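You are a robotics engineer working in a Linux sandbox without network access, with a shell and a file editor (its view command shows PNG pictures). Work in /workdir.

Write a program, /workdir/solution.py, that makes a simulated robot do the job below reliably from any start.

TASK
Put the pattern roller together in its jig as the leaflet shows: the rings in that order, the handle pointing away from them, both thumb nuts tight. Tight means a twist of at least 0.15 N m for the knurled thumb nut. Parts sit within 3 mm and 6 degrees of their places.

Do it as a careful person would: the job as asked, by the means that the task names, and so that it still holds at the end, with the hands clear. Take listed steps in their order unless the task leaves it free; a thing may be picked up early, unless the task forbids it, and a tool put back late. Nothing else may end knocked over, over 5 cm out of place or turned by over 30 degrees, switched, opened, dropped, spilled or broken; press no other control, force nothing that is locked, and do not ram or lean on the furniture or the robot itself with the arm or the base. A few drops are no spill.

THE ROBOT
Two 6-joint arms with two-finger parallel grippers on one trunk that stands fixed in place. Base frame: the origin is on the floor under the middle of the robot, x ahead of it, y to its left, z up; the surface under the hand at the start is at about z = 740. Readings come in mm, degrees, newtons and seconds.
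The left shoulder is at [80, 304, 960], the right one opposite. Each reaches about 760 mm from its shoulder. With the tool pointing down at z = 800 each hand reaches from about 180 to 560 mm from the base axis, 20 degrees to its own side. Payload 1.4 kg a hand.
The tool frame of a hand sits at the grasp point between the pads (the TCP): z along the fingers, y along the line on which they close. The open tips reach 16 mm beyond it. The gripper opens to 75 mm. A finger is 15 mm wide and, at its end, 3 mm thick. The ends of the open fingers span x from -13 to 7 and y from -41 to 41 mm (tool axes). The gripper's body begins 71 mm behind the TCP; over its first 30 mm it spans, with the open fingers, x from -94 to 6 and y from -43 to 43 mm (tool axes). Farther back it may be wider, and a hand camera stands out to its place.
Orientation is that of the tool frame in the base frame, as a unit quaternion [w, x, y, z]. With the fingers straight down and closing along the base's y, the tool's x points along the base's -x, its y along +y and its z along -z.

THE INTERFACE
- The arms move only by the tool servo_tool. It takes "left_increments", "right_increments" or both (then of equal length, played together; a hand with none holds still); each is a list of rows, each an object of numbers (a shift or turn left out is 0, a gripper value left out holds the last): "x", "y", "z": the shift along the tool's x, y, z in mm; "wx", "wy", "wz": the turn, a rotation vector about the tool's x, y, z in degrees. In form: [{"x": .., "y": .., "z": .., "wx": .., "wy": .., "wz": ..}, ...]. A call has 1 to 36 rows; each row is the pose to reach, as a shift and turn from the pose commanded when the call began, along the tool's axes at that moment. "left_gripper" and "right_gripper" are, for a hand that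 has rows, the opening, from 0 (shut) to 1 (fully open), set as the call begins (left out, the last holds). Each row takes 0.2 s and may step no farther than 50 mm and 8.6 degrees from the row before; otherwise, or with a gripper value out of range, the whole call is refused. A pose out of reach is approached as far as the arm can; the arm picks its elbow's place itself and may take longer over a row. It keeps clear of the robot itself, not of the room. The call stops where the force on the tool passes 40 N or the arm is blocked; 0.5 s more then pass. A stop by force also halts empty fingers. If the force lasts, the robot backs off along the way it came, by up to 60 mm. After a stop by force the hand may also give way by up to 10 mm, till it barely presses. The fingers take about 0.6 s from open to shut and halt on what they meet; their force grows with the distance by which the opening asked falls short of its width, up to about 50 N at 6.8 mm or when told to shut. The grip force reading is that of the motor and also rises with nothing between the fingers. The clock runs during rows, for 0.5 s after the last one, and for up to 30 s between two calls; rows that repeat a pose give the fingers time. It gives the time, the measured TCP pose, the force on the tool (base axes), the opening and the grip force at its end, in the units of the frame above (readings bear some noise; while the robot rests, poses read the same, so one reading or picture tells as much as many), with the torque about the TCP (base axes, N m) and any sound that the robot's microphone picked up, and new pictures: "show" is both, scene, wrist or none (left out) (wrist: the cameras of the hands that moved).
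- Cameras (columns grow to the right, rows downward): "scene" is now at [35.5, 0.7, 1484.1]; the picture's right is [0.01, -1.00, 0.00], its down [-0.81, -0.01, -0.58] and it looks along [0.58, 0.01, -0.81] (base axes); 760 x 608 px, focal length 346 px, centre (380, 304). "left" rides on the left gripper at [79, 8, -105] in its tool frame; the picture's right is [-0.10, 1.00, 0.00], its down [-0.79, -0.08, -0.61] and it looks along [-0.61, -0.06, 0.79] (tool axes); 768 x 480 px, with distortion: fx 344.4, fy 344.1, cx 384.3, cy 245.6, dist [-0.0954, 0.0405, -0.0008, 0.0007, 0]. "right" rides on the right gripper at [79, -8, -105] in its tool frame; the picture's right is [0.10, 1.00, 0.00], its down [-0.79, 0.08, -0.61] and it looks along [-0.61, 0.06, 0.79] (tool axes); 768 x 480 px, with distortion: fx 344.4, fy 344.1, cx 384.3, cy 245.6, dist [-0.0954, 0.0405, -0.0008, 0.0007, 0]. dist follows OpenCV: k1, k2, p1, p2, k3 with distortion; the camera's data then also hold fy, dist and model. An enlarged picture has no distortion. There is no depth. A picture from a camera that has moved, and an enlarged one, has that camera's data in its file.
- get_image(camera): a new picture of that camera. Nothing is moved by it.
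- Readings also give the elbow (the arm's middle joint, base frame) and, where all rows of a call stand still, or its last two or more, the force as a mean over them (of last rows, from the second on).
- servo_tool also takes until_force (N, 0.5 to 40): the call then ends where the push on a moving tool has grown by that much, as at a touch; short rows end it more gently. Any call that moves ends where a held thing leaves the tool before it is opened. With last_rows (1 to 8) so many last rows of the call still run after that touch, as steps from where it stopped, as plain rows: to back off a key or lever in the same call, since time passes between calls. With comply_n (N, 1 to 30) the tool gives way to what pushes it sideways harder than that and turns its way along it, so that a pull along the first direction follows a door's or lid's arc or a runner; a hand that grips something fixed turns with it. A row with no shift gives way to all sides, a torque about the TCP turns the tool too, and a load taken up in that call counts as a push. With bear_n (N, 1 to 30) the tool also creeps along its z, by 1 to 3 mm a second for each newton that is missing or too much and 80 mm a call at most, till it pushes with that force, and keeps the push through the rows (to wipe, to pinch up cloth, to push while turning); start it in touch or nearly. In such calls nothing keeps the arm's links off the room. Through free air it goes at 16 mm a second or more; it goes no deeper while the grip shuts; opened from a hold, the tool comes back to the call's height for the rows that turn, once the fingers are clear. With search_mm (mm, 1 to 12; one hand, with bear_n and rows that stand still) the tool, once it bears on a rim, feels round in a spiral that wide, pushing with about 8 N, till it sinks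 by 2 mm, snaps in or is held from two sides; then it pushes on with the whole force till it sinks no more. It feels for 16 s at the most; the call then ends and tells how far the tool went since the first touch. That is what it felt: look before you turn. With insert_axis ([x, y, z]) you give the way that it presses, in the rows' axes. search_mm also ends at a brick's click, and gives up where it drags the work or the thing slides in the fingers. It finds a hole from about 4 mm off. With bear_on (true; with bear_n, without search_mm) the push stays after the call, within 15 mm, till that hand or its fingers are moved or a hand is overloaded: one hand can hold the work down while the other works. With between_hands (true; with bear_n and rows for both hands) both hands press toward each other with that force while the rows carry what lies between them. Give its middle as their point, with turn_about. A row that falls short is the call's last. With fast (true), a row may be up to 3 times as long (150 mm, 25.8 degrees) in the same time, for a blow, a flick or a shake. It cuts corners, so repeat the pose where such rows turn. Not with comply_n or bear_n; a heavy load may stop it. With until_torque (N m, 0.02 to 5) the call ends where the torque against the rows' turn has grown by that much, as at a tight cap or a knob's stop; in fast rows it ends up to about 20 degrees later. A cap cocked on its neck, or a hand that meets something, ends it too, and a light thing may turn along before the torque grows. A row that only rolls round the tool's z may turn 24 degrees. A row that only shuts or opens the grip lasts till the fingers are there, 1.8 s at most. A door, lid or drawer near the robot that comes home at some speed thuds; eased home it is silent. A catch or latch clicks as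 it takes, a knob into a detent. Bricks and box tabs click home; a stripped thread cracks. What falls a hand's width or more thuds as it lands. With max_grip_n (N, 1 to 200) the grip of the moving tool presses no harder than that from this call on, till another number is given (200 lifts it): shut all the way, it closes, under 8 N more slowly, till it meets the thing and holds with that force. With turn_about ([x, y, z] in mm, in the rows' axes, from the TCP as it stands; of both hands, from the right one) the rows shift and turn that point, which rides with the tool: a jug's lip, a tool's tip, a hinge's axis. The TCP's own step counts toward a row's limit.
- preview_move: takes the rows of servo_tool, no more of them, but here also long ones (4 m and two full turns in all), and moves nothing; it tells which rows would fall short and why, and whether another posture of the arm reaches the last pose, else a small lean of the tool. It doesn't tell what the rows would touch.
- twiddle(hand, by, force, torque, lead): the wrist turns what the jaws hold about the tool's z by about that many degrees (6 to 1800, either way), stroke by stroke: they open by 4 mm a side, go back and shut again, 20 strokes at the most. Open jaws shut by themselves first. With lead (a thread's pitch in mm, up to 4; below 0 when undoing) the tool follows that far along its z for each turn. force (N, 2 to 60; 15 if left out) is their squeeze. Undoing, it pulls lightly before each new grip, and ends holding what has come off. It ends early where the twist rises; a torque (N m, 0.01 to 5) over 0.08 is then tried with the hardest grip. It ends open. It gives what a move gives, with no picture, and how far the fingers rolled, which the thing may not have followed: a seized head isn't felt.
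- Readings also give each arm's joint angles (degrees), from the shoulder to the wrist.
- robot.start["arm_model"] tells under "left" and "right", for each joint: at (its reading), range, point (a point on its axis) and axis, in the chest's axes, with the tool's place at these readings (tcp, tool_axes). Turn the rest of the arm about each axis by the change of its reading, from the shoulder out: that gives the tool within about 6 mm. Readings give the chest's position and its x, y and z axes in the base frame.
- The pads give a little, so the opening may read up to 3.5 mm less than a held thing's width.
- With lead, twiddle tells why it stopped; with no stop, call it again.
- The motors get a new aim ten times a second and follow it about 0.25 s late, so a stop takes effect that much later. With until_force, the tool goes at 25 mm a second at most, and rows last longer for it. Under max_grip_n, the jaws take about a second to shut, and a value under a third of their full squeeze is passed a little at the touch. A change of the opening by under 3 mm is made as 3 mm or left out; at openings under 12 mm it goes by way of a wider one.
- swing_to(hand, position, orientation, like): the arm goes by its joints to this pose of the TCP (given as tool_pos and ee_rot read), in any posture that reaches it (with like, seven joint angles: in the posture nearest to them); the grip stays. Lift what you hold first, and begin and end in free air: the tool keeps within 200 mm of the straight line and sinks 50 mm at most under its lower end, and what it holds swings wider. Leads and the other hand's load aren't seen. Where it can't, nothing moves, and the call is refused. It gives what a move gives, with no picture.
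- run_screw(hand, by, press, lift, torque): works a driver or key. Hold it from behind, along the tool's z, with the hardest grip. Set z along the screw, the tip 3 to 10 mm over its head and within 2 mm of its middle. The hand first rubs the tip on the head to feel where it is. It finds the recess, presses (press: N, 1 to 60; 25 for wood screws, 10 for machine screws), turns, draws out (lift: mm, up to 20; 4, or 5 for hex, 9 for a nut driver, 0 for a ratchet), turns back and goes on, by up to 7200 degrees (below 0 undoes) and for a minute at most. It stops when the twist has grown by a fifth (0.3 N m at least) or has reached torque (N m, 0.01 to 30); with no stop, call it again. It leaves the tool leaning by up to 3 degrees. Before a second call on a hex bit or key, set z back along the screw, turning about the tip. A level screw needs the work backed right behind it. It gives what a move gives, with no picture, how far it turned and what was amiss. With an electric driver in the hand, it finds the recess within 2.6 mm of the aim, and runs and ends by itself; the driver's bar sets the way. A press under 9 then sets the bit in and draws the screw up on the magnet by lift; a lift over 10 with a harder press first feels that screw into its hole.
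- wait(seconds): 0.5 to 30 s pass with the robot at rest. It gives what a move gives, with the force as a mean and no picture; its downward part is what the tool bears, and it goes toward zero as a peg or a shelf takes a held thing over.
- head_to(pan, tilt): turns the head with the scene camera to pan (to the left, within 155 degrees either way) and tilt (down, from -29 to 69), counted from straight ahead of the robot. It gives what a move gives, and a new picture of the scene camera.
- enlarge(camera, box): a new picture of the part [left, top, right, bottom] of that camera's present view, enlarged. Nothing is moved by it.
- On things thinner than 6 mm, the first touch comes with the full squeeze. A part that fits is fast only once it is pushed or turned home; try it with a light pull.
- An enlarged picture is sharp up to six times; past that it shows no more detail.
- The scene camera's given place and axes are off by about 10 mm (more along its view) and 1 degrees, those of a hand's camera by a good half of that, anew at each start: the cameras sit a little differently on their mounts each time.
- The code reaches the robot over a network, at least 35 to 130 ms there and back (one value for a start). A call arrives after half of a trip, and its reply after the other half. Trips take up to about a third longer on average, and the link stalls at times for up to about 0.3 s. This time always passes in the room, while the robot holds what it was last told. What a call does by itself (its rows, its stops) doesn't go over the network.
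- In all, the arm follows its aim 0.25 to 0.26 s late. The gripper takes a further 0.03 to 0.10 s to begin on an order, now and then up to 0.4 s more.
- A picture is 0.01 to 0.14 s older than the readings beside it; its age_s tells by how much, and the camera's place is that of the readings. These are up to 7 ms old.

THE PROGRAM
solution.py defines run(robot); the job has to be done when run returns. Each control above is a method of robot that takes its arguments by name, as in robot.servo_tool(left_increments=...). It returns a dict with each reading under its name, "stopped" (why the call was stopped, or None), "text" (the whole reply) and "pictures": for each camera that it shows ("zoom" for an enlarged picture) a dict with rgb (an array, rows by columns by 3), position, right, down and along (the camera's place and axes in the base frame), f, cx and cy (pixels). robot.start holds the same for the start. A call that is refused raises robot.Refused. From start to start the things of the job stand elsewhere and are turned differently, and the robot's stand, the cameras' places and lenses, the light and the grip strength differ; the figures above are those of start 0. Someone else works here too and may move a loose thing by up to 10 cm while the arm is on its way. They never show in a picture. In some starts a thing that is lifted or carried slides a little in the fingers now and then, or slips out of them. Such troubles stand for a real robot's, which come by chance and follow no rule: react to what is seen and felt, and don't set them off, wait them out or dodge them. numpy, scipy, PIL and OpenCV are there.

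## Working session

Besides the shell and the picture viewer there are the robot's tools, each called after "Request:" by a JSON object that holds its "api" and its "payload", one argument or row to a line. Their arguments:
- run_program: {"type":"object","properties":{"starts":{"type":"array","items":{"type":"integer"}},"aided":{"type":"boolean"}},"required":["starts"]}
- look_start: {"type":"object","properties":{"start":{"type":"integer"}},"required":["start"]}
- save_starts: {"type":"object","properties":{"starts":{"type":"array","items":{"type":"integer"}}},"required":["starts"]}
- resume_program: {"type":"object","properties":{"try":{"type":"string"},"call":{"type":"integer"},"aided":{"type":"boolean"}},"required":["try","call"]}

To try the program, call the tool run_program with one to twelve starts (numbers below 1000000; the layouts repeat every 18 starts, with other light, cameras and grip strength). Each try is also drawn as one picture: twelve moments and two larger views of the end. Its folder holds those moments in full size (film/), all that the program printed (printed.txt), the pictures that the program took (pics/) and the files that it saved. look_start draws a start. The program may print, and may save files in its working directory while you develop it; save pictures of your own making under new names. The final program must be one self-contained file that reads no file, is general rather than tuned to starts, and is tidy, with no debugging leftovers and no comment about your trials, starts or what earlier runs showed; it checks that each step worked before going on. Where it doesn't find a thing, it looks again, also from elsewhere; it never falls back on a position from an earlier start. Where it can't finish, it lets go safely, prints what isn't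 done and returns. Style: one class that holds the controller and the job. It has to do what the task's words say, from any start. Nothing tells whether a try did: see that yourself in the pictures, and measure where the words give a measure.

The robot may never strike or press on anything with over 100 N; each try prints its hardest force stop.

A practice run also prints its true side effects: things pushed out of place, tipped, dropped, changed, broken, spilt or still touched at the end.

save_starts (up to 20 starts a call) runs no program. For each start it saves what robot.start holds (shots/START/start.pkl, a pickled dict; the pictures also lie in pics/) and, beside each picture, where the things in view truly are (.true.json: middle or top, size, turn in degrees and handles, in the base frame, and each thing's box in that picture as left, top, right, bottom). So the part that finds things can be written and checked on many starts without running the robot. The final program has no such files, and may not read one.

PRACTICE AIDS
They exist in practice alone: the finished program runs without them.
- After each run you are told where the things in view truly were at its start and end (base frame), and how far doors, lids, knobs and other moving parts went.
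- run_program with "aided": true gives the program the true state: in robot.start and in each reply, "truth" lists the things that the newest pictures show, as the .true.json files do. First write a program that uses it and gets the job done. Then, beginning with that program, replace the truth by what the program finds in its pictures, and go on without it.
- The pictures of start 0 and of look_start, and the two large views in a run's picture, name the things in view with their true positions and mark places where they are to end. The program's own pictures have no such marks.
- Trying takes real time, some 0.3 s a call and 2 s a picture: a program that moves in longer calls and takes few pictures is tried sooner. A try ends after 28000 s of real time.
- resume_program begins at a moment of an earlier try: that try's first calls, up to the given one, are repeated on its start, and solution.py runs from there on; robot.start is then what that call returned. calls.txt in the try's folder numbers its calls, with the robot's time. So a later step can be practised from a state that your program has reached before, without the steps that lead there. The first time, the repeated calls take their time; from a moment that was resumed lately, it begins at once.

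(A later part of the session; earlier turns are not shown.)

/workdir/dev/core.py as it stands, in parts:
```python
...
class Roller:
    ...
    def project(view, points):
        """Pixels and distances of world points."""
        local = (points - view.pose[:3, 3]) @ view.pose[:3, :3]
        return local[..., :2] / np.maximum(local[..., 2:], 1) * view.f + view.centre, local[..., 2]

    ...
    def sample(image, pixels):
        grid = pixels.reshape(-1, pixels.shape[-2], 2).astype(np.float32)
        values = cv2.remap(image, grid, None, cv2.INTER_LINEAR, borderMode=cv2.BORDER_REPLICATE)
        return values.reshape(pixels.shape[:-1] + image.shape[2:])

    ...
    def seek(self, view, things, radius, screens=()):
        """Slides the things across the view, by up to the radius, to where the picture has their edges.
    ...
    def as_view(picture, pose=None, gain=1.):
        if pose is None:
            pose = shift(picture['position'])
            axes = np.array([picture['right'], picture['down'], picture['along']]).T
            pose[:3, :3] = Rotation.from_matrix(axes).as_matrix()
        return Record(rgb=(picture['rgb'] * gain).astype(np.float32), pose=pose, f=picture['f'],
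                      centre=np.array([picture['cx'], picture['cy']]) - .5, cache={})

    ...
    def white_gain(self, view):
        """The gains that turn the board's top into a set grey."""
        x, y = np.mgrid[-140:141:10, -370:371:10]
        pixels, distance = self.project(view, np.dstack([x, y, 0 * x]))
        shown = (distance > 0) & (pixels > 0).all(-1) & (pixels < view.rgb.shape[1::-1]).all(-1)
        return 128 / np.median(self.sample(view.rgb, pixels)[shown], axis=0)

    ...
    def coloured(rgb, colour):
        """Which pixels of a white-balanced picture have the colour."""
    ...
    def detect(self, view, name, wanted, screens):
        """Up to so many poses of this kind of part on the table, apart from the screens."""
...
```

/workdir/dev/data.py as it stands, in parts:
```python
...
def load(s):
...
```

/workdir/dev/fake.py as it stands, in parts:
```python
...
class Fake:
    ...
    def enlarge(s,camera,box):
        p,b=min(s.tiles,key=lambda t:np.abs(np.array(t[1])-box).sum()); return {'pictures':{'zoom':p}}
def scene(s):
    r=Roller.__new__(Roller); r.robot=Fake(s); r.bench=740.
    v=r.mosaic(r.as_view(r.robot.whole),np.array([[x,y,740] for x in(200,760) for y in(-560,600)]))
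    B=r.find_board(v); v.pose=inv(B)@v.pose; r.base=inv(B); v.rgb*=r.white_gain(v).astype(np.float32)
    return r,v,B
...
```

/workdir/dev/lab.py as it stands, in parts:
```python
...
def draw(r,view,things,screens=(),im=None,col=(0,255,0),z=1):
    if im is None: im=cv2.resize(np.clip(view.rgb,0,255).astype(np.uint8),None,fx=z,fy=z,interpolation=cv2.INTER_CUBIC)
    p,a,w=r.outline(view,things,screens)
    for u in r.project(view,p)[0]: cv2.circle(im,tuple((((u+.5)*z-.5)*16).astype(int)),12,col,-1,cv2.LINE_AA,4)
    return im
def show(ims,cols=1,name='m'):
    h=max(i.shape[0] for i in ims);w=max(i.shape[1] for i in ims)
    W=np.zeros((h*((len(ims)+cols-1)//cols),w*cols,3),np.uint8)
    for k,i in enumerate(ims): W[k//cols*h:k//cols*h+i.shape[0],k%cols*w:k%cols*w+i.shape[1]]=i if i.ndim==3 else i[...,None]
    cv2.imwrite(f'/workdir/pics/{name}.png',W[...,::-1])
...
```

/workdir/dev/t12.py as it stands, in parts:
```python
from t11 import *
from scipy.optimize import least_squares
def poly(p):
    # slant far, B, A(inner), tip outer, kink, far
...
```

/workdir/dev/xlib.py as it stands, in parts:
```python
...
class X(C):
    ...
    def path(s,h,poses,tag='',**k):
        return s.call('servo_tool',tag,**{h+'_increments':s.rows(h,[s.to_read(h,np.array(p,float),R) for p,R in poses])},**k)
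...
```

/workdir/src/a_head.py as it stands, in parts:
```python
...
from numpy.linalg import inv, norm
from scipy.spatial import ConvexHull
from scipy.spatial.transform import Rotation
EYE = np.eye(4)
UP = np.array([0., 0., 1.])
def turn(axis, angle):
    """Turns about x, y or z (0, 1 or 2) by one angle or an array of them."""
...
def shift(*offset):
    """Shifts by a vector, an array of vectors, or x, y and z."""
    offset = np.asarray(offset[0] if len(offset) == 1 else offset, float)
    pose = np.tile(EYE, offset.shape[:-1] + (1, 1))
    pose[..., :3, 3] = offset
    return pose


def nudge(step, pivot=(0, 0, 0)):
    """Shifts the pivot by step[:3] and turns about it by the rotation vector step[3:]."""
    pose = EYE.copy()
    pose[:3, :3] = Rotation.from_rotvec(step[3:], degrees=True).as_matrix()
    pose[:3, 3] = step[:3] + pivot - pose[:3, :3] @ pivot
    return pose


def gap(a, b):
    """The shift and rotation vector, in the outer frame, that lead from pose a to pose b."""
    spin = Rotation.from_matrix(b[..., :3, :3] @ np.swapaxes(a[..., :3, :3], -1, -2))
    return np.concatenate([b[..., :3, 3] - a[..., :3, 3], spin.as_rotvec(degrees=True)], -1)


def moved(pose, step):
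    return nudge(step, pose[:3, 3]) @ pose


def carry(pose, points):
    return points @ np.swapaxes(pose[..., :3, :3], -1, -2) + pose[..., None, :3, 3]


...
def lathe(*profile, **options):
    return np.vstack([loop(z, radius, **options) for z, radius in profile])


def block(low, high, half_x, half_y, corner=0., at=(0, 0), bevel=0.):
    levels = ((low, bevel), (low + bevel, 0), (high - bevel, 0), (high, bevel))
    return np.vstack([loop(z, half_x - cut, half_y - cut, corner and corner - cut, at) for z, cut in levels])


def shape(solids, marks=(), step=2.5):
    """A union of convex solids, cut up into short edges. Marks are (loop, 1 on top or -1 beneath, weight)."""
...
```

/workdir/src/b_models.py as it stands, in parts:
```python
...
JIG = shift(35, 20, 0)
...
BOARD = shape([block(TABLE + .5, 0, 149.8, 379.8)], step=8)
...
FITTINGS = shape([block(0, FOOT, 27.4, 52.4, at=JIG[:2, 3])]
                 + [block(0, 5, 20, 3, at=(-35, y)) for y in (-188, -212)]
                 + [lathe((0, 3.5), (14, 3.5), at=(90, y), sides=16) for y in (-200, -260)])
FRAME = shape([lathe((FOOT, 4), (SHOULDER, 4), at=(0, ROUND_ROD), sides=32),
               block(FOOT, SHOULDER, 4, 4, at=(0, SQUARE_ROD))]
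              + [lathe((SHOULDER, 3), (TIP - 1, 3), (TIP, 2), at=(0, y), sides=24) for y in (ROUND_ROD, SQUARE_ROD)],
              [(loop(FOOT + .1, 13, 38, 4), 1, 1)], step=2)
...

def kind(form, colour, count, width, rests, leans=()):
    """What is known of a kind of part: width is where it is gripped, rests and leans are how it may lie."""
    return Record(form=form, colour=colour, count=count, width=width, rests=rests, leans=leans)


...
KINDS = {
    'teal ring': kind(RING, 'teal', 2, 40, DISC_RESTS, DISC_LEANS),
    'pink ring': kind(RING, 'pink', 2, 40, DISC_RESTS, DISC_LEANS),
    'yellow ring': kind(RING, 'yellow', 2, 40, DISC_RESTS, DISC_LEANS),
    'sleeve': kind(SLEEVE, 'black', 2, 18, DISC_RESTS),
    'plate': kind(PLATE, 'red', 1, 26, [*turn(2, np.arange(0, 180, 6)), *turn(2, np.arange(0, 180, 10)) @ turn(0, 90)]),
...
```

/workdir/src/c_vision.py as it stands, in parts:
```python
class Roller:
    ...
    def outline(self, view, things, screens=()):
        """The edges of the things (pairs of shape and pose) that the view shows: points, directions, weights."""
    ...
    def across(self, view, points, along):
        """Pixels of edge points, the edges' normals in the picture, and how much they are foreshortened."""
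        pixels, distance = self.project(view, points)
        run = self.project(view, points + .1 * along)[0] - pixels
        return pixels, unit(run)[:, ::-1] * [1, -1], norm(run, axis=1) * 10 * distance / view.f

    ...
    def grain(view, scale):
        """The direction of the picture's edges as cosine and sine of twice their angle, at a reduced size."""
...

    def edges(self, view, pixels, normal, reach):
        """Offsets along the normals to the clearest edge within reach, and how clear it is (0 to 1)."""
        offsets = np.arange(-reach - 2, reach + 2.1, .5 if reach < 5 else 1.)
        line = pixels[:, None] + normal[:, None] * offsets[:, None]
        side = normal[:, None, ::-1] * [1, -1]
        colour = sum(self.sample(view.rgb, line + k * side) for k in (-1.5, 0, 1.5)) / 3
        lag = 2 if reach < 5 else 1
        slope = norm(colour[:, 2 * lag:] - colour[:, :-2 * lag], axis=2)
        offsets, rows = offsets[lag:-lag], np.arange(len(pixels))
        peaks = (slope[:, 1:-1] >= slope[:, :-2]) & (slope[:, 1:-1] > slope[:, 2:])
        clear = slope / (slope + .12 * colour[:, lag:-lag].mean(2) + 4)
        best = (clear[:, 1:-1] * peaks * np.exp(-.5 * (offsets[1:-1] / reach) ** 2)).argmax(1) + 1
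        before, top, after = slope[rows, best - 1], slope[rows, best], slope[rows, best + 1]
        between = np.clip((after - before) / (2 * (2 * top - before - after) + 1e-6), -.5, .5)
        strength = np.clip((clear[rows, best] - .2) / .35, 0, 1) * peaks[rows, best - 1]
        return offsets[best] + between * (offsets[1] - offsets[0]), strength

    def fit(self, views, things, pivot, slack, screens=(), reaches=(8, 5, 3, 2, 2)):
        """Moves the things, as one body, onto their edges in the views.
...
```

```bash
cd /workdir && python3 - <<'E'
s=open('src/b_models.py').read()
s=s.replace('''

def kind(form''','''

# The hand, in the tool's frame. A finger's inner face is at y = 0.
FINGER_LINE = np.array([(-55.1, 2.5, -38), (-6.7, 0, 15.4), (6, 0, 16), (6, 3.1, 17.2), (6.3, 7.8, -10.7),
                        (6.4, 22, -45)])
FINGER_CUTS = [[(x, y, z) for x in (6.5, front) for y in (0, thick)]
               for z, front, thick in ((16, -7, 3), (-11, -31, 8), (-45, -69, 22), (-58, -94, 28), (-71, -94, 30))]
FINGER_LINES = {side: shape([], [(FINGER_LINE * (1, side, 1), -1, 1)], step=1.) for side in (1, -1)}
FINGERS = {side: shape([np.array(cuts) * (1, side, 1) for cuts in (FINGER_CUTS[0] + FINGER_CUTS[1],
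                                                                   sum(FINGER_CUTS[1:], []))]) for side in (1, -1)}
PALM = shape([block(-101, -71, 51, 46, at=(-44, 0)), lathe((-205, 36), (-101, 32), at=(-44, 0), sides=12),
              block(-137, -113, 48, 18, at=(28, 0)), block(-142, -103, 19, 28, at=(86, 0))])


def kind(form''')
open('src/b_models.py','w').write(s)
E
cat > src/f_arm.py <<'E'

    # ---------------------------------------------------------------- the arms and their errors

    @staticmethod
    def links(side, angles):
        """The frames of an arm's six joints in the base frame; side is 1 for the right arm, -1 for the left."""
        frames, signed = [EYE], (angles - (0, 0, 0, 0, 90, 0)) * (side, 1, 1, 1, side, side)
        for k, offset in enumerate([(60, -300 * side, 960), *LINKS]):
            frames.append(frames[-1] @ shift(offset) @ turn(AXES[k], signed[..., k]))
        return frames[1:]

    @staticmethod
    def solve(side, tool):
        """The joint angles that put the tool at a pose in the base frame."""
        wrist = tool[..., :3, 3] - tool[..., :3, :3] @ TOOL - (60, -300 * side, 960)
        heading = np.degrees(np.arctan2(wrist[..., 1], wrist[..., 0]))
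        local = turn(2, -heading) @ tool
        pitch = np.arctan2(local[..., 0, 2], local[..., 2, 2]) % (2 * np.pi)
        out = norm(wrist[..., :2], axis=-1) - LINKS[0][0] - LINKS[3][2] * np.sin(pitch)
        up = wrist[..., 2] - LINKS[3][2] * np.cos(pitch)
        upper, lower = norm(LINKS[1]), norm(LINKS[2])
        bend = np.arccos(np.clip((out ** 2 + up ** 2 - upper ** 2 - lower ** 2) / (2 * upper * lower), -1, 1))
        shoulder = np.arctan2(out, up) - np.arctan2(lower * np.sin(bend), upper + lower * np.cos(bend))
        elbow = bend - np.arctan2(LINKS[2][0], LINKS[2][2])
        return np.degrees(np.stack([side * np.radians(heading), shoulder, elbow, pitch - shoulder - elbow,
                                    np.pi / 2 - side * np.arcsin(local[..., 1, 2].clip(-1, 1)),
                                    side * np.arctan2(local[..., 1, 0], local[..., 1, 1])], -1))

    def loads(self, side, angles):
        """The torque of the arm's weight at each joint, in N m."""
        frames = self.links(side, angles)
        weights = [(k, kg * 9.81e-3, frames[k][..., :3, :] @ (*middle, 1)) for k, kg, middle in MASSES]
        moments = [sum(np.cross(UP, place - frame[..., :3, 3]) * weight for k, weight, place in weights if k >= joint)
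                   for joint, frame in enumerate(frames)]
        torques = [(moment * frame[..., :3, axis]).sum(-1) for moment, frame, axis in zip(moments, frames, AXES)]
        return np.stack(torques, -1) * (side, 1, 1, 1, side, side)

    def stand(self, errors):
        return nudge(errors[12:18]) @ self.base

    def forward(self, arm, angles, errors=None, loads=None):
        """Where the tool truly is, in the world, at these joint readings."""
        errors = arm.errors if errors is None else errors
        bent = angles + errors[:6] + errors[6:12] * (self.loads(arm.side, angles) if loads is None else loads)
        return self.stand(errors) @ self.links(arm.side, bent)[-1] @ shift(TOOL)

    def backward(self, arm, tool):
        """The joint readings at which the tool is at a pose in the world."""
        bent = self.solve(arm.side, inv(arm.bias @ self.stand(arm.errors)) @ tool) - arm.errors[:6]
        return bent - arm.errors[6:12] * self.loads(arm.side, bent)

    def reading(self, arm):
        pose = shift(self.state[arm.name + '_tool_pos'])
        pose[:3, :3] = Rotation.from_quat(np.roll(self.state[arm.name + '_ee_rot'], -1)).as_matrix()
        return pose

    def angles(self, arm):
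        return self.solve(arm.side, self.reading(arm))

    def tool(self, arm):
        return arm.bias @ self.forward(arm, self.angles(arm))

    @staticmethod
    def mount(arm):
        return moved(arm.mount, arm.errors[18:])

    def new_arm(self, name, side):
        arm = Record(name=name, side=side, errors=USUAL_ERRORS.copy(), bias=EYE, sights=[], fingers=None, held=None)
        arm.mount = inv(self.reading(arm)) @ self.as_view(self.robot.start['pictures'][name]).pose
        arm.size = np.array(self.robot.start['pictures'][name]['rgb'].shape[1::-1])
        arm.lens = self.as_view(self.robot.start['pictures'][name])
        return arm

    def calibrate(self, arm):
        """Fits the joints' offsets and sag, the arm's stand and the camera's mount to all that was sighted."""
        angles, cameras, weights = (np.array(column) for column in zip(*arm.sights))
        loads = self.loads(arm.side, angles)

        def misses(errors):
            mount = moved(arm.mount, errors[18:])
            miss = np.einsum('nij,nj->ni', weights, gap(cameras, self.forward(arm, angles, errors, loads) @ mount))
            return np.r_[(miss / (1 + (miss / 3) ** 2) ** .25).ravel(), arm.fingers[1] @ gap(arm.fingers[0], mount),
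                         (errors - USUAL_ERRORS) / ERROR_SPREAD]

        arm.errors = least_squares(misses, arm.errors, method='lm').x

    @staticmethod
    def whitener(information, floor):
        """The matrix that turns a pose's miss into standard deviations, for a model good to the floor."""
        return np.linalg.cholesky(inv(inv(information + 1e-6 * np.eye(6)) + np.diag(np.square(floor)))).T

    # ---------------------------------------------------------------- the hand cameras

    def fingers(self, arm, forms=FINGERS):
        half = self.state[arm.name + '_gripper_width'] / 2
        return [(form, self.tool(arm) @ shift(0, side * half, 0)) for side, form in forms.items()]

    def hand_view(self, arm, points=None):
        """A picture without distortion from the hand: all of its view, or the part that holds the points."""
        arm.lens.pose = self.tool(arm) @ self.mount(arm)
        middle, half = arm.size / 2, arm.size / 2
        if points is not None:
            pixels = self.project(arm.lens, points)[0].clip(0, arm.size)
            half = half * np.clip(((np.ptp(pixels, axis=0) + 24) / arm.size).max(), 1 / 5, 1)
            middle = np.clip((pixels.min(0) + pixels.max(0)) / 2, half, arm.size - half)
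        box = [int(edge) for edge in (*(middle - half), *(middle + half))]
        return self.as_view(self.robot.enlarge(camera=arm.name, box=box)['pictures']['zoom'], arm.lens.pose)

    def sight_fingers(self, arm):
        """Measures the camera's place on the hand from the outline of the open fingers."""
        tool, lines = self.tool(arm), self.fingers(arm, FINGER_LINES)
        view = self.hand_view(arm, carry(tool, np.array([(-20, -62, 0), (20, 62, 30), (-20, 0, -30)])))
        camera, tries = view.pose, []
        for back in range(-16, 17, 2):
            view.pose = camera @ shift(0, 0, back)
            score, slide = self.seek(view, lines, 16)
            tries.append((score, inv(slide) @ view.pose))
        view.pose = max(tries, key=lambda found: found[0])[1]
        motion, share, information = self.fit([view], lines, view.pose[:3, 3], (8, 8, 8, .5, .5, .5),
                                              reaches=(12, 8, 5, 3, 2, 2))
        if share > .6:
            axes = np.kron(np.eye(2), tool[:3, :3])
            arm.fingers = inv(motion @ tool) @ view.pose, self.whitener(information, [.1] * 3 + [.02] * 3) @ axes
            arm.errors[18:] = gap(arm.mount, arm.fingers[0])

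    def align_colours(self, view, slack):
        """The motion of the world, about the eye, that best lays the coloured parts on their colours."""
        eye, white = view.pose[:3, 3], view.rgb * self.white_gain(view).astype(np.float32)
        marks = [(part.pose[:3, 3], KINDS[part.name].colour) for part in self.parts]
        maps = {colour: self.coloured(white, colour).astype(np.float32) for colour in ('teal', 'pink', 'yellow', 'red')}
        best = np.zeros(6)
        for blur, spread in ((14, 1), (10, .5), (8, .25), (8, .1)):
            steps = np.vstack([best, best + self.dice.normal(size=(4000, 6)) * slack * spread])
            score = -.02 * np.square(steps / slack).sum(1)
            for colour, plan in maps.items():
                plan = cv2.copyMakeBorder(cv2.GaussianBlur(plan, (0, 0), blur), 1, 1, 1, 1, cv2.BORDER_CONSTANT)
                for place in (place for place, own in marks if own == colour):
                    places = place + steps[:, :3] + np.cross(np.radians(steps[:, 3:]), place - eye)
                    score += self.sample(plan, self.project(view, places)[0] + 1)
            best = steps[score.argmax()]
        return nudge(best, eye)

    def take_bearings(self, arm):
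        """Measures the hand's place against all that is known, and learns from it. Gives the view, or None."""
        arm.bias = EYE
        view, things = self.hand_view(arm), self.world()
        screens = self.fingers(arm) + self.carried(arm)
        doubt = max(1.5, 12 / (1 + len(arm.sights)))
        slack = doubt * np.array([1, 1, 1, .3, .3, .3])
        if doubt > 3:
            view.pose = inv(self.align_colours(view, slack)) @ view.pose
        reaches = (12, 8, 5, 3, 2, 2) if doubt > 1.5 else (7, 4, 3, 2)
        motion, share, information = self.fit([view], things, view.pose[:3, 3], slack, screens, reaches)
        if share < .45:
            return None
        view.pose = inv(motion) @ view.pose
        arm.sights.append((self.angles(arm), view.pose, self.whitener(information, [.5] * 3 + [.12] * 3)))
        self.calibrate(arm)
        arm.bias = view.pose @ inv(self.tool(arm) @ self.mount(arm))
        self.share = share
        return view

    def world(self):
        """The shapes and poses of all that stands still."""
        return [(BOARD, EYE), (FITTINGS, EYE), *self.roller()] + [(KINDS[part.name].form, part.pose) for part in self.parts]

    def roller(self):
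        return [(FRAME, self.frame)] + [(KINDS[part.name].form, self.frame @ part.pose) for part in self.seated]

    def carried(self, arm):
        return [(KINDS[arm.held.name].form, self.tool(arm) @ arm.held.pose)] if arm.held else []
E
python3 - <<'E'
s=open('/workdir/src/a_head.py').read()
s=s.replace("from scipy.spatial import ConvexHull","from scipy.optimize import least_squares\nfrom scipy.spatial import ConvexHull")
open('/workdir/src/a_head.py','w').write(s)
s=open('/workdir/src/b_models.py').read()
s=s.replace('''

def kind(form''','''
# The arm: offsets from joint to joint, the joints' axes and ranges, and (link, kg, centre) of its masses.
LINKS = np.array([(20., 0, 0), (0, 0, 264), (-60, 0, 245), (0, 0, 74), (0, 0, 0)])
AXES, TOOL = (2, 1, 1, 1, 0, 2), np.array([44.2, 0, 166.3])
LOWEST, HIGHEST = np.array([-148, -88, 18, -88, 2, -118]), np.array([173, 118, 175, 88, 178, 118])
MASSES = [(1, 1.4, (0, 0, 132)), (2, 1., (-30, 0, 122)), (3, .45, (0, 0, 50)), (4, .4, (0, 0, 20)), (5, .7, (5, 0, 70))]
# Its errors: joint offsets, joint sag per N m, the stand's pose and the camera's mount.
USUAL_ERRORS = np.r_[np.zeros(6), 0, .04, .05, .7, .9, 1.2, np.zeros(12)]
ERROR_SPREAD = np.array([.5, .7, 1.2, 2, 2, 3.5, .01, .1, .3, .4, .5, 1, 12, 12, 12, 1, 1, 1, 6, 6, 6, .5, .5, .5])


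def kind(form''',1)
open('/workdir/src/b_models.py','w').write(s)
E
cd dev && cat > t13.py <<'E'
from fake import *
import pickle,os
def prepared(s):
    r,v,B=scene(s); f=f'parts{s}.pkl'
    if not os.path.exists(f):
        screens=[(FITTINGS,EYE),(FRAME,JIG)]; parts=[]
        for name,k in KINDS.items():
            for sh,P in r.detect(v,name,k.count,screens): screens.append((k.form,P)); parts.append(Record(name=name,pose=P))
        pickle.dump(parts,open(f,'wb'))
    r.parts=pickle.load(open(f,'rb')); r.seated=[]; r.frame=JIG; r.dice=np.random.default_rng(0); r.state=r.robot.start
    for h in('left','right'): r.robot.start['pictures'][h]['rgb']=np.zeros((480,768,3))
    r.arms=[r.new_arm('left',-1),r.new_arm('right',1)]
    return r
if __name__=='__main__':
  for s in map(int,sys.argv[1:]) if len(sys.argv)>1 else range(18,36):
    r=prepared(s); ims=[]
    for arm in r.arms:
        line=''; t0=time.time()
        for t,p,rd,k in sorted(r.robot.o,key=lambda o:not o[0].startswith('fing')):
            if not t.endswith(arm.name): continue
            r.state=rd; r.robot.enlarge=lambda **k:{'pictures':{'zoom':p}}
            if t.startswith('fing'): r.sight_fingers(arm); continue
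            arm.bias=EYE; before=r.tool(arm); v=r.take_bearings(arm)
            if v is None: line+=' FAIL'; continue
            e=gap(before,r.tool(arm)); line+=' %.1f/%.1f(%.2f)'%(norm(e[:3]),norm(e[3:]),r.share)
            ims.append(draw(r,v,r.world(),r.fingers(arm)))
        print(s,arm.name,'%.1fs'%(time.time()-t0),line)
        if len(sys.argv)>1: print(arm.errors)
  if len(sys.argv)>1: show(ims[:6],2)
E
time python3 t13.py
```

```text
18 left 2.5s  12.1/4.0(0.93) FAIL FAIL 1.6/0.3(0.95) FAIL 2.7/0.2(0.88) 1.1/0.2(0.92) 0.8/0.3(0.94)
18 right 2.0s  13.8/6.8(0.85) 1.1/0.5(0.88) 1.6/0.1(0.89) 2.2/0.5(0.95) 2.2/0.5(0.87) 1.8/0.5(0.94) 0.9/0.1(0.93) 1.2/0.3(0.94)
19 left 2.2s  15.9/2.5(0.63) 2.9/1.1(0.64) 2.1/0.5(0.92) 3.1/0.9(0.93) 1.7/0.3(0.87) 1.4/0.3(0.90) 0.9/0.1(0.93) 0.5/0.2(0.93)
19 right 2.3s  14.9/4.3(0.58) 5.0/0.3(0.90) 4.2/0.3(0.93) 5.9/0.4(0.95) 1.7/0.4(0.91) 0.9/0.2(0.91) 1.9/0.2(0.90) 1.2/0.2(0.93)
20 left 2.7s  23.6/2.9(0.73) FAIL FAIL 2.9/0.9(0.93) 13.2/0.5(0.46) 0.2/0.5(0.91) 1.5/0.2(0.93) 0.8/0.3(0.94)
20 right 2.2s  24.5/4.1(0.70) 4.4/0.4(0.94) 0.6/0.2(0.91) 2.1/0.3(0.96) 1.3/0.4(0.96) 2.8/0.3(0.97) 1.5/0.0(0.97) 0.5/0.2(0.98)
21 left 2.9s  FAIL FAIL FAIL FAIL 18.6/2.5(0.47) 13.0/0.4(0.93) 7.6/1.6(0.49) 7.4/0.6(0.94)
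21 right 2.3s  9.3/1.8(0.91) 1.4/0.4(0.87) 4.8/0.9(0.60) 1.7/0.5(0.94) 1.2/0.2(0.91) 2.0/0.2(0.92) 0.7/0.1(0.92) 0.9/0.4(0.92)
22 left 2.4s  15.2/3.2(0.89) FAIL 1.8/0.2(0.93) 2.5/0.4(0.92) 1.3/0.3(0.88) 0.6/0.3(0.90) 1.3/0.1(0.90) 0.6/0.3(0.92)
22 right 2.2s  11.9/1.0(0.95) 2.5/0.6(0.94) 1.3/0.1(0.94) 4.3/0.8(0.94) 2.1/0.3(0.94) 1.8/0.3(0.95) 0.9/0.2(0.95) 0.9/0.1(0.95)
23 left 3.3s  FAIL FAIL FAIL FAIL 8.5/5.4(0.46) 21.5/4.0(0.61) FAIL 10.8/3.0(0.47)
23 right 2.2s  15.7/5.3(0.92) 0.6/0.8(0.88) 0.7/0.1(0.91) 2.3/0.4(0.95) 2.2/0.4(0.93) 1.5/0.2(0.93) 1.0/0.1(0.95) 1.4/0.3(0.91)
24 left 2.3s  11.4/3.5(0.92) FAIL 0.2/0.4(0.88) 3.3/0.5(0.93) 2.0/0.2(0.91) 1.8/0.5(0.91) 1.2/0.2(0.92) 1.0/0.1(0.94)
24 right 2.0s  7.1/3.3(0.91) 1.9/0.5(0.87) 1.6/0.3(0.90) 2.1/0.3(0.93) 1.9/0.5(0.88) 1.2/0.3(0.90) 0.8/0.1(0.92) 0.6/0.2(0.92)
25 left 2.6s  4.5/1.2(0.84) FAIL FAIL 1.5/0.4(0.91) FAIL 1.2/0.4(0.88) 1.1/0.1(0.85) 0.4/0.1(0.91)
25 right 2.1s  5.2/2.5(0.92) 1.4/0.6(0.93) 1.5/0.3(0.92) 1.8/0.3(0.95) 1.3/0.3(0.91) 1.2/0.2(0.95) 0.6/0.1(0.94) 0.4/0.1(0.96)
26 left 2.1s  13.6/3.4(0.89) 2.2/0.6(0.89) 0.9/0.2(0.89) 2.1/0.3(0.89) 2.1/0.3(0.82) 0.9/0.2(0.82) 1.1/0.2(0.88) 0.9/0.3(0.88)
26 right 2.1s  14.5/1.4(0.93) 3.4/0.9(0.88) 0.2/0.1(0.92) 2.9/0.6(0.95) 1.6/0.2(0.93) 1.1/0.4(0.92) 1.1/0.2(0.94) 0.9/0.2(0.94)
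27 left 2.6s  12.9/6.4(0.94) FAIL FAIL 5.0/1.9(0.52) 3.9/0.7(0.90) 2.4/0.3(0.81) 0.8/0.2(0.92) 0.8/0.2(0.92)
27 right 2.2s  18.6/8.6(0.95) 1.4/0.5(0.96) 1.5/0.2(0.96) 2.4/0.6(0.96) 1.5/0.5(0.94) 1.7/0.4(0.96) 0.9/0.1(0.94) 0.8/0.2(0.96)
28 left 2.8s  FAIL 30.5/2.3(0.48) 7.8/1.7(0.47) FAIL FAIL 10.2/1.9(0.61) 9.0/1.8(0.93) 10.5/1.1(0.95)
28 right 2.1s  17.4/2.6(0.92) 2.0/0.7(0.93) 0.8/0.2(0.92) 2.4/0.4(0.95) 1.4/0.3(0.94) 1.7/0.4(0.94) 1.0/0.2(0.95) 0.6/0.3(0.93)
29 left 2.5s  2.4/1.7(0.88) FAIL 10.3/2.0(0.46) 7.5/1.4(0.94) 1.9/0.5(0.91) 2.3/0.2(0.92) 0.9/0.2(0.92) 0.8/0.1(0.94)
29 right 2.2s  3.5/3.4(0.93) 1.9/0.5(0.87) 1.2/0.2(0.89) 2.9/0.4(0.92) 2.0/0.2(0.89) 1.0/0.3(0.92) 0.5/0.1(0.90) 1.2/0.2(0.93)
30 left 2.6s  7.8/1.8(0.56) 9.0/1.1(0.49) FAIL 7.6/0.8(0.92) 3.3/0.3(0.91) 2.1/0.4(0.87) 1.2/0.3(0.92) 0.3/0.2(0.92)
30 right 2.1s  12.0/3.8(0.92) 2.2/0.4(0.91) 1.2/0.2(0.93) 1.1/0.1(0.93) 2.0/0.3(0.93) 1.7/0.4(0.95) 0.8/0.0(0.93) 0.8/0.2(0.95)
31 left 2.5s  12.3/2.0(0.88) FAIL 5.4/1.5(0.53) FAIL FAIL 6.6/1.0(0.91) 1.1/0.3(0.93) 2.1/0.3(0.95)
31 right 2.0s  14.1/3.2(0.93) 3.1/0.7(0.93) 1.6/0.3(0.93) 1.7/0.4(0.95) 1.3/0.4(0.95) 1.5/0.3(0.94) 0.9/0.1(0.96) 1.3/0.3(0.95)
32 left 2.5s  FAIL 21.1/3.0(0.83) 1.5/0.3(0.84) 9.1/1.1(0.48) 3.0/0.7(0.84) 4.7/0.6(0.87) 1.3/0.3(0.87) 0.4/0.4(0.89)
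32 right 2.0s  18.2/3.5(0.91) 4.0/1.1(0.93) 1.7/0.2(0.89) 1.3/0.3(0.94) 1.3/0.2(0.90) 2.0/0.4(0.91) 1.0/0.2(0.94) 0.7/0.3(0.94)
33 left 2.6s  21.2/7.9(0.73) FAIL FAIL 4.5/1.2(0.93) FAIL 3.9/0.4(0.92) 1.4/0.1(0.93) 1.1/0.3(0.95)
33 right 2.0s  11.6/0.7(0.90) 1.4/0.3(0.94) 1.6/0.2(0.95) 2.7/0.3(0.95) 0.8/0.4(0.93) 2.0/0.4(0.94) 0.8/0.3(0.94) 0.6/0.1(0.95)
34 left 2.4s  6.0/2.4(0.60) FAIL 4.7/1.0(0.93) 17.8/1.2(0.52) 7.8/1.1(0.94) 6.7/2.2(0.91) 0.7/0.5(0.92) 2.6/0.4(0.93)
34 right 2.1s  15.7/1.8(0.93) 1.2/0.5(0.93) 5.4/0.9(0.61) 1.0/0.2(0.95) 2.3/0.2(0.94) 1.6/0.3(0.96) 1.0/0.2(0.95) 0.3/0.1(0.95)
35 left 2.3s  17.0/3.7(0.51) 6.1/0.5(0.88) FAIL 1.4/0.8(0.89) 1.9/0.1(0.86) 1.5/0.3(0.88) 1.4/0.2(0.89) 1.3/0.4(0.90)
35 right 2.2s  FAIL 25.5/1.9(0.91) 1.9/0.5(0.92) FAIL 1.5/0.3(0.93) 1.2/0.6(0.95) 0.5/0.1(0.96) 0.2/0.1(0.95)
real	2m54.692s
user	2m43.551s
sys	0m4.954s
```

```bash
cd /workdir/dev && cat > t14.py <<'E'
from t13 import *
ims=[]
for s in (21,23,18):
    r=prepared(s); arm=r.arms[0]; n=0
    for t,p,rd,k in sorted(r.robot.o,key=lambda o:not o[0].startswith('fing')):
        if not t.endswith(arm.name): continue
        r.state=rd; r.robot.enlarge=lambda **k:{'pictures':{'zoom':p}}
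        if t.startswith('fing'): r.sight_fingers(arm); continue
        v=r.hand_view(arm); im=draw(r,v,r.world(),r.fingers(arm),col=(255,0,0))
        v.pose=inv(r.align_colours(v,12*np.array([1,1,1,.3,.3,.3])))@v.pose; ims.append(draw(r,v,r.world(),r.fingers(arm),im=im)); n+=1
        if n==2: break
show(ims,2)
E
python3 t14.py
```

```text
(no output)
```

View /workdir/pics/m.png

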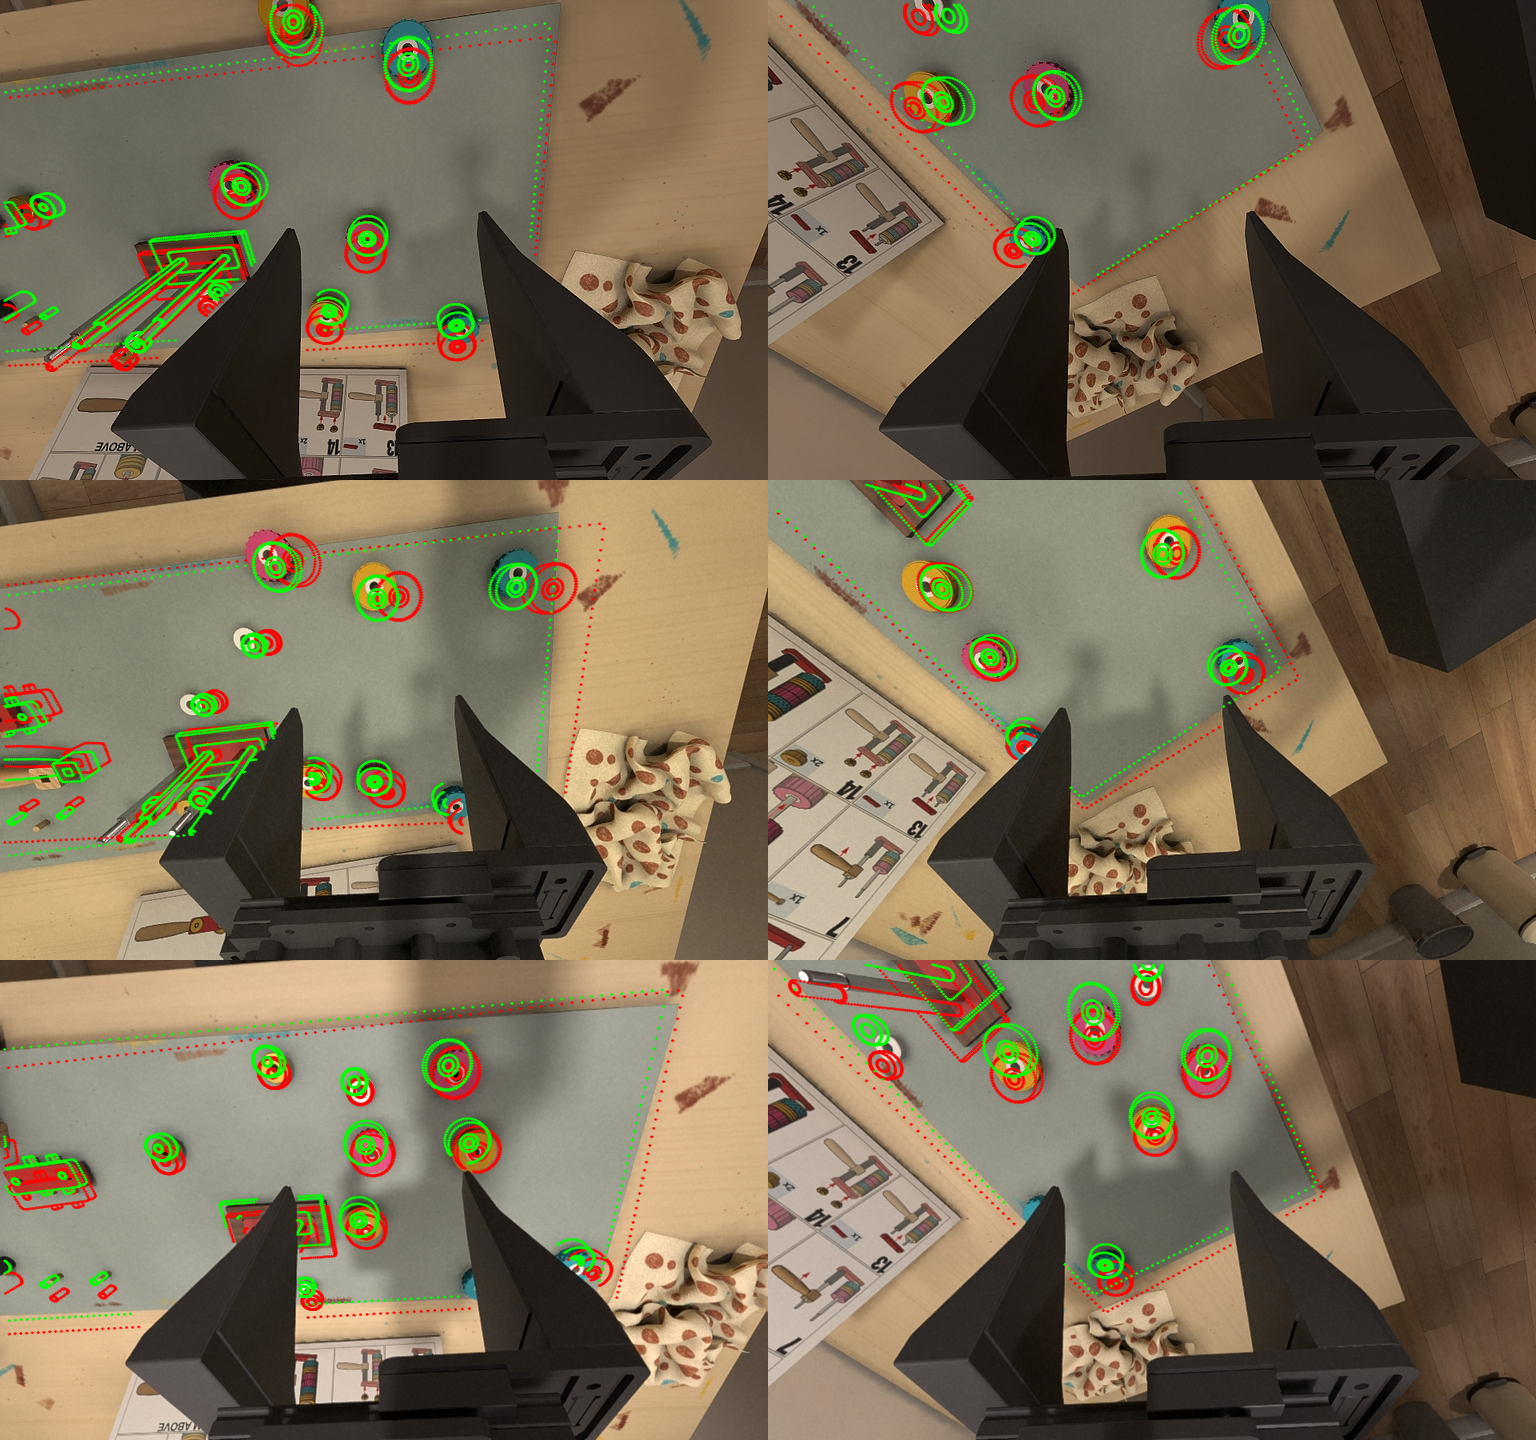

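```bash
cd /workdir && python3 - <<'E'
s=open('src/f_arm.py').read()
a=s.index("    def align_colours"); b=s.index("    def take_bearings")
s=s[:a]+s[b:]
s=s.replace("""            view.pose = inv(self.align_colours(view, slack)) @ view.pose
        reaches = (12, 8, 5, 3, 2, 2) if doubt > 1.5 else (7, 4, 3, 2)
        motion, share, information = self.fit([view], things, view.pose[:3, 3], slack, screens, reaches)
        if share < .45:
            return None
        view.pose = inv(motion) @ view.pose
""","""            view.pose = inv(self.align(view, things, slack, screens)) @ view.pose
        motion, share, information = self.fit([view], things, view.pose[:3, 3], slack, screens, (8, 6, 4, 3, 2, 2))
        view.pose = inv(motion) @ view.pose
        if share < .68:
            self.share=share
            return None
""")
open('src/f_arm.py','w').write(s)
s=open('src/c_vision.py').read()
s=s.replace('''    def edges(self''','''    def align(self, view, things, slack, screens):
        """Searches widely for the motion of the things, about the eye, that lays them on the picture's edges."""
        points, along, weight = self.outline(view, things, screens)
        if len(points) < 12:
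            return EYE
        eye, chance = view.pose[:3, 3], weight * self.across(view, points, along)[2]
        chosen = self.dice.choice(len(points), 240, p=chance / chance.sum())
        points, normal = points[chosen], self.across(view, points[chosen], along[chosen])[1]
        pattern = np.c_[normal[:, 0] ** 2 - normal[:, 1] ** 2, 2 * normal.prod(1)]
        best = np.zeros((1, 6))
        for scale, spread in ((8, 1), (8, .4), (6, .25), (4, .15), (4, .08), (3, .05)):
            steps = best[self.dice.integers(len(best), size=3000)] + self.dice.normal(size=(3000, 6)) * slack * spread
            spin = Rotation.from_rotvec(steps[:, 3:], degrees=True).as_matrix()
            pixels = self.project(view, (points - eye) @ spin.transpose(0, 2, 1) + eye + steps[:, None, :3])[0]
            field = cv2.copyMakeBorder(self.grain(view, scale), 1, 1, 1, 1, cv2.BORDER_CONSTANT)
            score = (self.sample(field, (pixels + .5) / scale + .5) * pattern).sum(2).mean(1)
            best = steps[np.argsort(.003 * np.square(steps / slack).sum(1) - score)[:25]]
        return nudge(best[0], eye)

    def edges(self''')
open('src/c_vision.py','w').write(s)
E
cd dev && sed -i "s/line+=' FAIL'; continue/line+=' FAIL(%.2f)'%r.share; continue/" t13.py && time python3 t13.py
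```

```text
18 left 2.6s  12.1/4.0(0.85) 2.2/0.4(0.93) 0.8/0.1(0.95) 1.5/0.2(0.95) 1.2/0.1(0.89) 2.0/0.2(0.88) 0.9/0.1(0.92) 0.6/0.3(0.94)
18 right 2.8s  13.8/6.8(0.85) 1.1/0.5(0.88) 1.7/0.1(0.89) 2.1/0.4(0.95) 2.2/0.5(0.87) 1.8/0.5(0.94) 0.9/0.1(0.93) 1.2/0.3(0.94)
19 left 2.7s  17.4/2.7(0.79) 3.7/0.8(0.95) 1.0/0.2(0.93) 2.7/0.6(0.93) 1.1/0.3(0.87) 1.8/0.3(0.90) 0.5/0.1(0.93) 0.3/0.2(0.93)
19 right 2.7s  20.1/4.3(0.89) 3.9/0.4(0.91) 1.2/0.3(0.93) 1.5/0.1(0.95) 1.9/0.4(0.91) 1.5/0.2(0.91) 1.3/0.2(0.90) 1.6/0.2(0.93)
20 left 2.8s  23.6/2.9(0.81) 5.4/0.7(0.90) 0.6/0.2(0.92) 1.0/0.3(0.93) 1.4/0.2(0.91) 0.9/0.3(0.91) 1.1/0.1(0.93) 0.9/0.3(0.94)
20 right 2.8s  23.8/4.4(0.84) 5.5/0.4(0.94) 1.6/0.2(0.91) 1.6/0.3(0.96) 1.1/0.5(0.96) 2.4/0.3(0.97) 1.3/0.1(0.96) 0.5/0.2(0.98)
21 left 3.1s  11.6/2.3(0.95) 0.6/0.5(0.96) 1.7/0.4(0.95) 1.6/0.4(0.92) 2.1/0.3(0.92) 1.6/0.2(0.93) 1.4/0.2(0.94) 0.8/0.2(0.94)
21 right 2.8s  9.3/1.9(0.90) 1.4/0.4(0.87) 1.0/0.2(0.90) 2.8/0.4(0.94) 1.0/0.2(0.91) 1.5/0.3(0.92) 0.7/0.1(0.92) 0.6/0.3(0.91)
22 left 2.8s  15.3/3.2(0.86) 1.4/0.4(0.92) 1.1/0.2(0.94) 2.0/0.4(0.92) 1.2/0.2(0.88) 0.6/0.3(0.90) 1.2/0.2(0.89) 0.6/0.3(0.92)
22 right 2.7s  12.0/1.0(0.91) 2.5/0.7(0.94) 1.4/0.1(0.94) FAIL(0.46) 1.7/0.2(0.94) 3.4/0.9(0.95) 0.6/0.2(0.95) 0.7/0.1(0.95)
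23 left 2.8s  19.7/6.2(0.92) 3.9/0.9(0.93) 0.9/0.3(0.94) 2.3/0.4(0.93) 1.3/0.1(0.93) 1.4/0.3(0.92) 0.9/0.2(0.94) 0.8/0.4(0.94)
23 right 2.8s  15.8/5.3(0.92) 0.6/0.7(0.88) 0.6/0.1(0.91) 2.2/0.4(0.95) 2.2/0.4(0.93) 1.5/0.2(0.93) 1.0/0.1(0.95) 1.4/0.3(0.92)
24 left 2.9s  11.4/3.5(0.91) 1.8/0.6(0.93) 1.0/0.3(0.88) 2.0/0.3(0.93) 1.9/0.2(0.91) 1.7/0.4(0.91) 1.1/0.3(0.92) 0.8/0.1(0.94)
24 right 2.7s  7.1/3.3(0.91) 1.9/0.5(0.87) 1.7/0.3(0.90) 2.1/0.3(0.93) 1.9/0.5(0.88) 1.2/0.3(0.90) 0.8/0.1(0.92) 0.6/0.2(0.92)
25 left 2.8s  4.4/1.2(0.92) 1.1/0.2(0.91) 1.2/0.3(0.91) 1.3/0.3(0.91) 1.6/0.3(0.87) 0.6/0.3(0.88) 0.8/0.1(0.85) 0.4/0.1(0.91)
25 right 2.7s  5.2/2.5(0.92) 1.4/0.6(0.94) 1.5/0.3(0.92) 1.9/0.3(0.95) 1.3/0.3(0.91) 1.2/0.2(0.95) 0.6/0.1(0.94) 0.3/0.1(0.96)
26 left 2.7s  13.7/3.4(0.89) 2.1/0.7(0.91) 0.8/0.2(0.89) 2.0/0.3(0.89) 2.1/0.3(0.82) 1.0/0.2(0.82) 1.1/0.3(0.88) 0.9/0.3(0.88)
26 right 2.7s  14.5/1.4(0.92) 3.4/0.9(0.88) 0.1/0.1(0.92) 2.7/0.6(0.95) 1.7/0.2(0.93) 1.1/0.4(0.92) 1.1/0.2(0.94) 0.9/0.2(0.94)
27 left 2.5s  12.8/6.4(0.94) 2.6/0.3(0.93) 0.9/0.2(0.94) 3.4/0.3(0.90) 2.0/0.4(0.90) 1.2/0.1(0.81) 1.0/0.1(0.92) 0.8/0.1(0.91)
27 right 2.5s  18.6/8.6(0.95) 1.5/0.5(0.96) 1.5/0.2(0.96) 2.5/0.6(0.96) 1.4/0.5(0.94) 1.8/0.4(0.96) 0.9/0.1(0.94) 0.8/0.2(0.96)
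28 left 2.5s  17.2/4.6(0.92) 0.9/0.7(0.94) 1.1/0.2(0.94) 2.1/0.4(0.94) 1.6/0.2(0.91) 1.6/0.1(0.93) 0.9/0.2(0.93) 0.8/0.3(0.95)
28 right 2.5s  17.5/2.6(0.94) 2.1/0.6(0.93) 0.8/0.2(0.92) 2.2/0.4(0.95) 1.4/0.3(0.94) 1.8/0.4(0.94) 1.0/0.2(0.96) 0.6/0.3(0.93)
29 left 2.7s  2.4/1.7(0.88) 0.7/0.3(0.95) 2.5/0.3(0.93) 1.7/0.2(0.94) 1.8/0.4(0.91) 1.5/0.2(0.92) 0.9/0.2(0.92) 0.9/0.2(0.94)
29 right 2.6s  3.6/3.4(0.93) 2.0/0.5(0.87) 1.2/0.2(0.89) 2.7/0.4(0.92) 2.0/0.2(0.89) 1.0/0.3(0.92) 0.5/0.1(0.90) 1.2/0.2(0.93)
30 left 2.5s  15.0/2.9(0.73) 1.2/0.3(0.95) 1.7/0.2(0.94) 1.1/0.1(0.91) 1.8/0.1(0.91) 1.2/0.1(0.87) 0.7/0.3(0.92) 0.9/0.3(0.92)
30 right 2.6s  12.0/3.8(0.91) 2.2/0.4(0.91) 1.2/0.2(0.93) 0.8/0.2(0.93) 2.0/0.3(0.93) 1.6/0.4(0.95) 0.7/0.0(0.93) 0.8/0.2(0.95)
31 left 2.5s  12.3/2.0(0.90) 1.7/0.4(0.94) 1.3/0.3(0.92) 1.4/0.2(0.94) 1.7/0.2(0.89) 0.6/0.2(0.91) 1.6/0.3(0.93) 1.1/0.3(0.95)
31 right 2.4s  14.2/3.2(0.94) 3.1/0.7(0.93) 1.5/0.3(0.93) 1.6/0.4(0.95) 1.3/0.4(0.95) 1.5/0.3(0.94) 0.9/0.1(0.96) 1.3/0.3(0.95)
32 left 2.4s  22.2/3.2(0.83) 1.2/0.4(0.85) 0.8/0.1(0.85) 1.1/0.2(0.84) 1.6/0.2(0.83) 0.9/0.2(0.87) 0.8/0.2(0.87) 0.6/0.3(0.89)
32 right 2.5s  18.2/3.5(0.91) 4.0/1.1(0.92) 1.7/0.2(0.90) 1.3/0.3(0.94) 1.3/0.2(0.90) 2.0/0.4(0.91) 1.0/0.2(0.94) 0.7/0.3(0.94)
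33 left 3.0s  FAIL(0.68) 21.4/7.2(0.93) 0.9/0.4(0.93) 7.3/1.7(0.93) 1.8/0.3(0.90) 3.0/0.1(0.91) 0.8/0.2(0.93) 0.7/0.3(0.95)
33 right 2.5s  11.6/0.7(0.87) 1.5/0.3(0.94) 1.6/0.2(0.95) 2.6/0.3(0.95) 0.8/0.4(0.93) 2.0/0.4(0.94) 0.8/0.3(0.94) 0.7/0.1(0.95)
34 left 2.6s  10.0/2.3(0.92) 2.7/0.4(0.95) 1.1/0.5(0.94) 0.7/0.2(0.92) 2.2/0.2(0.94) 2.2/0.3(0.91) 0.8/0.1(0.92) 1.8/0.3(0.93)
34 right 2.7s  15.7/1.8(0.93) 1.2/0.5(0.93) 1.7/0.3(0.91) 1.4/0.3(0.95) 1.8/0.2(0.93) 1.4/0.3(0.96) 0.9/0.2(0.95) 0.4/0.1(0.95)
35 left 2.6s  16.6/3.5(0.81) 4.3/0.8(0.89) 1.5/0.3(0.90) 1.9/0.5(0.89) 1.9/0.2(0.86) 1.1/0.3(0.88) 1.1/0.1(0.89) 1.0/0.3(0.90)
35 right 2.6s  22.5/1.6(0.94) 3.7/0.7(0.91) 1.2/0.3(0.93) 1.8/0.1(0.95) 1.2/0.3(0.93) 1.5/0.3(0.95) 0.4/0.2(0.96) 0.2/0.2(0.95)
real	1m49.029s
user	1m42.128s
sys	0m3.021s
```

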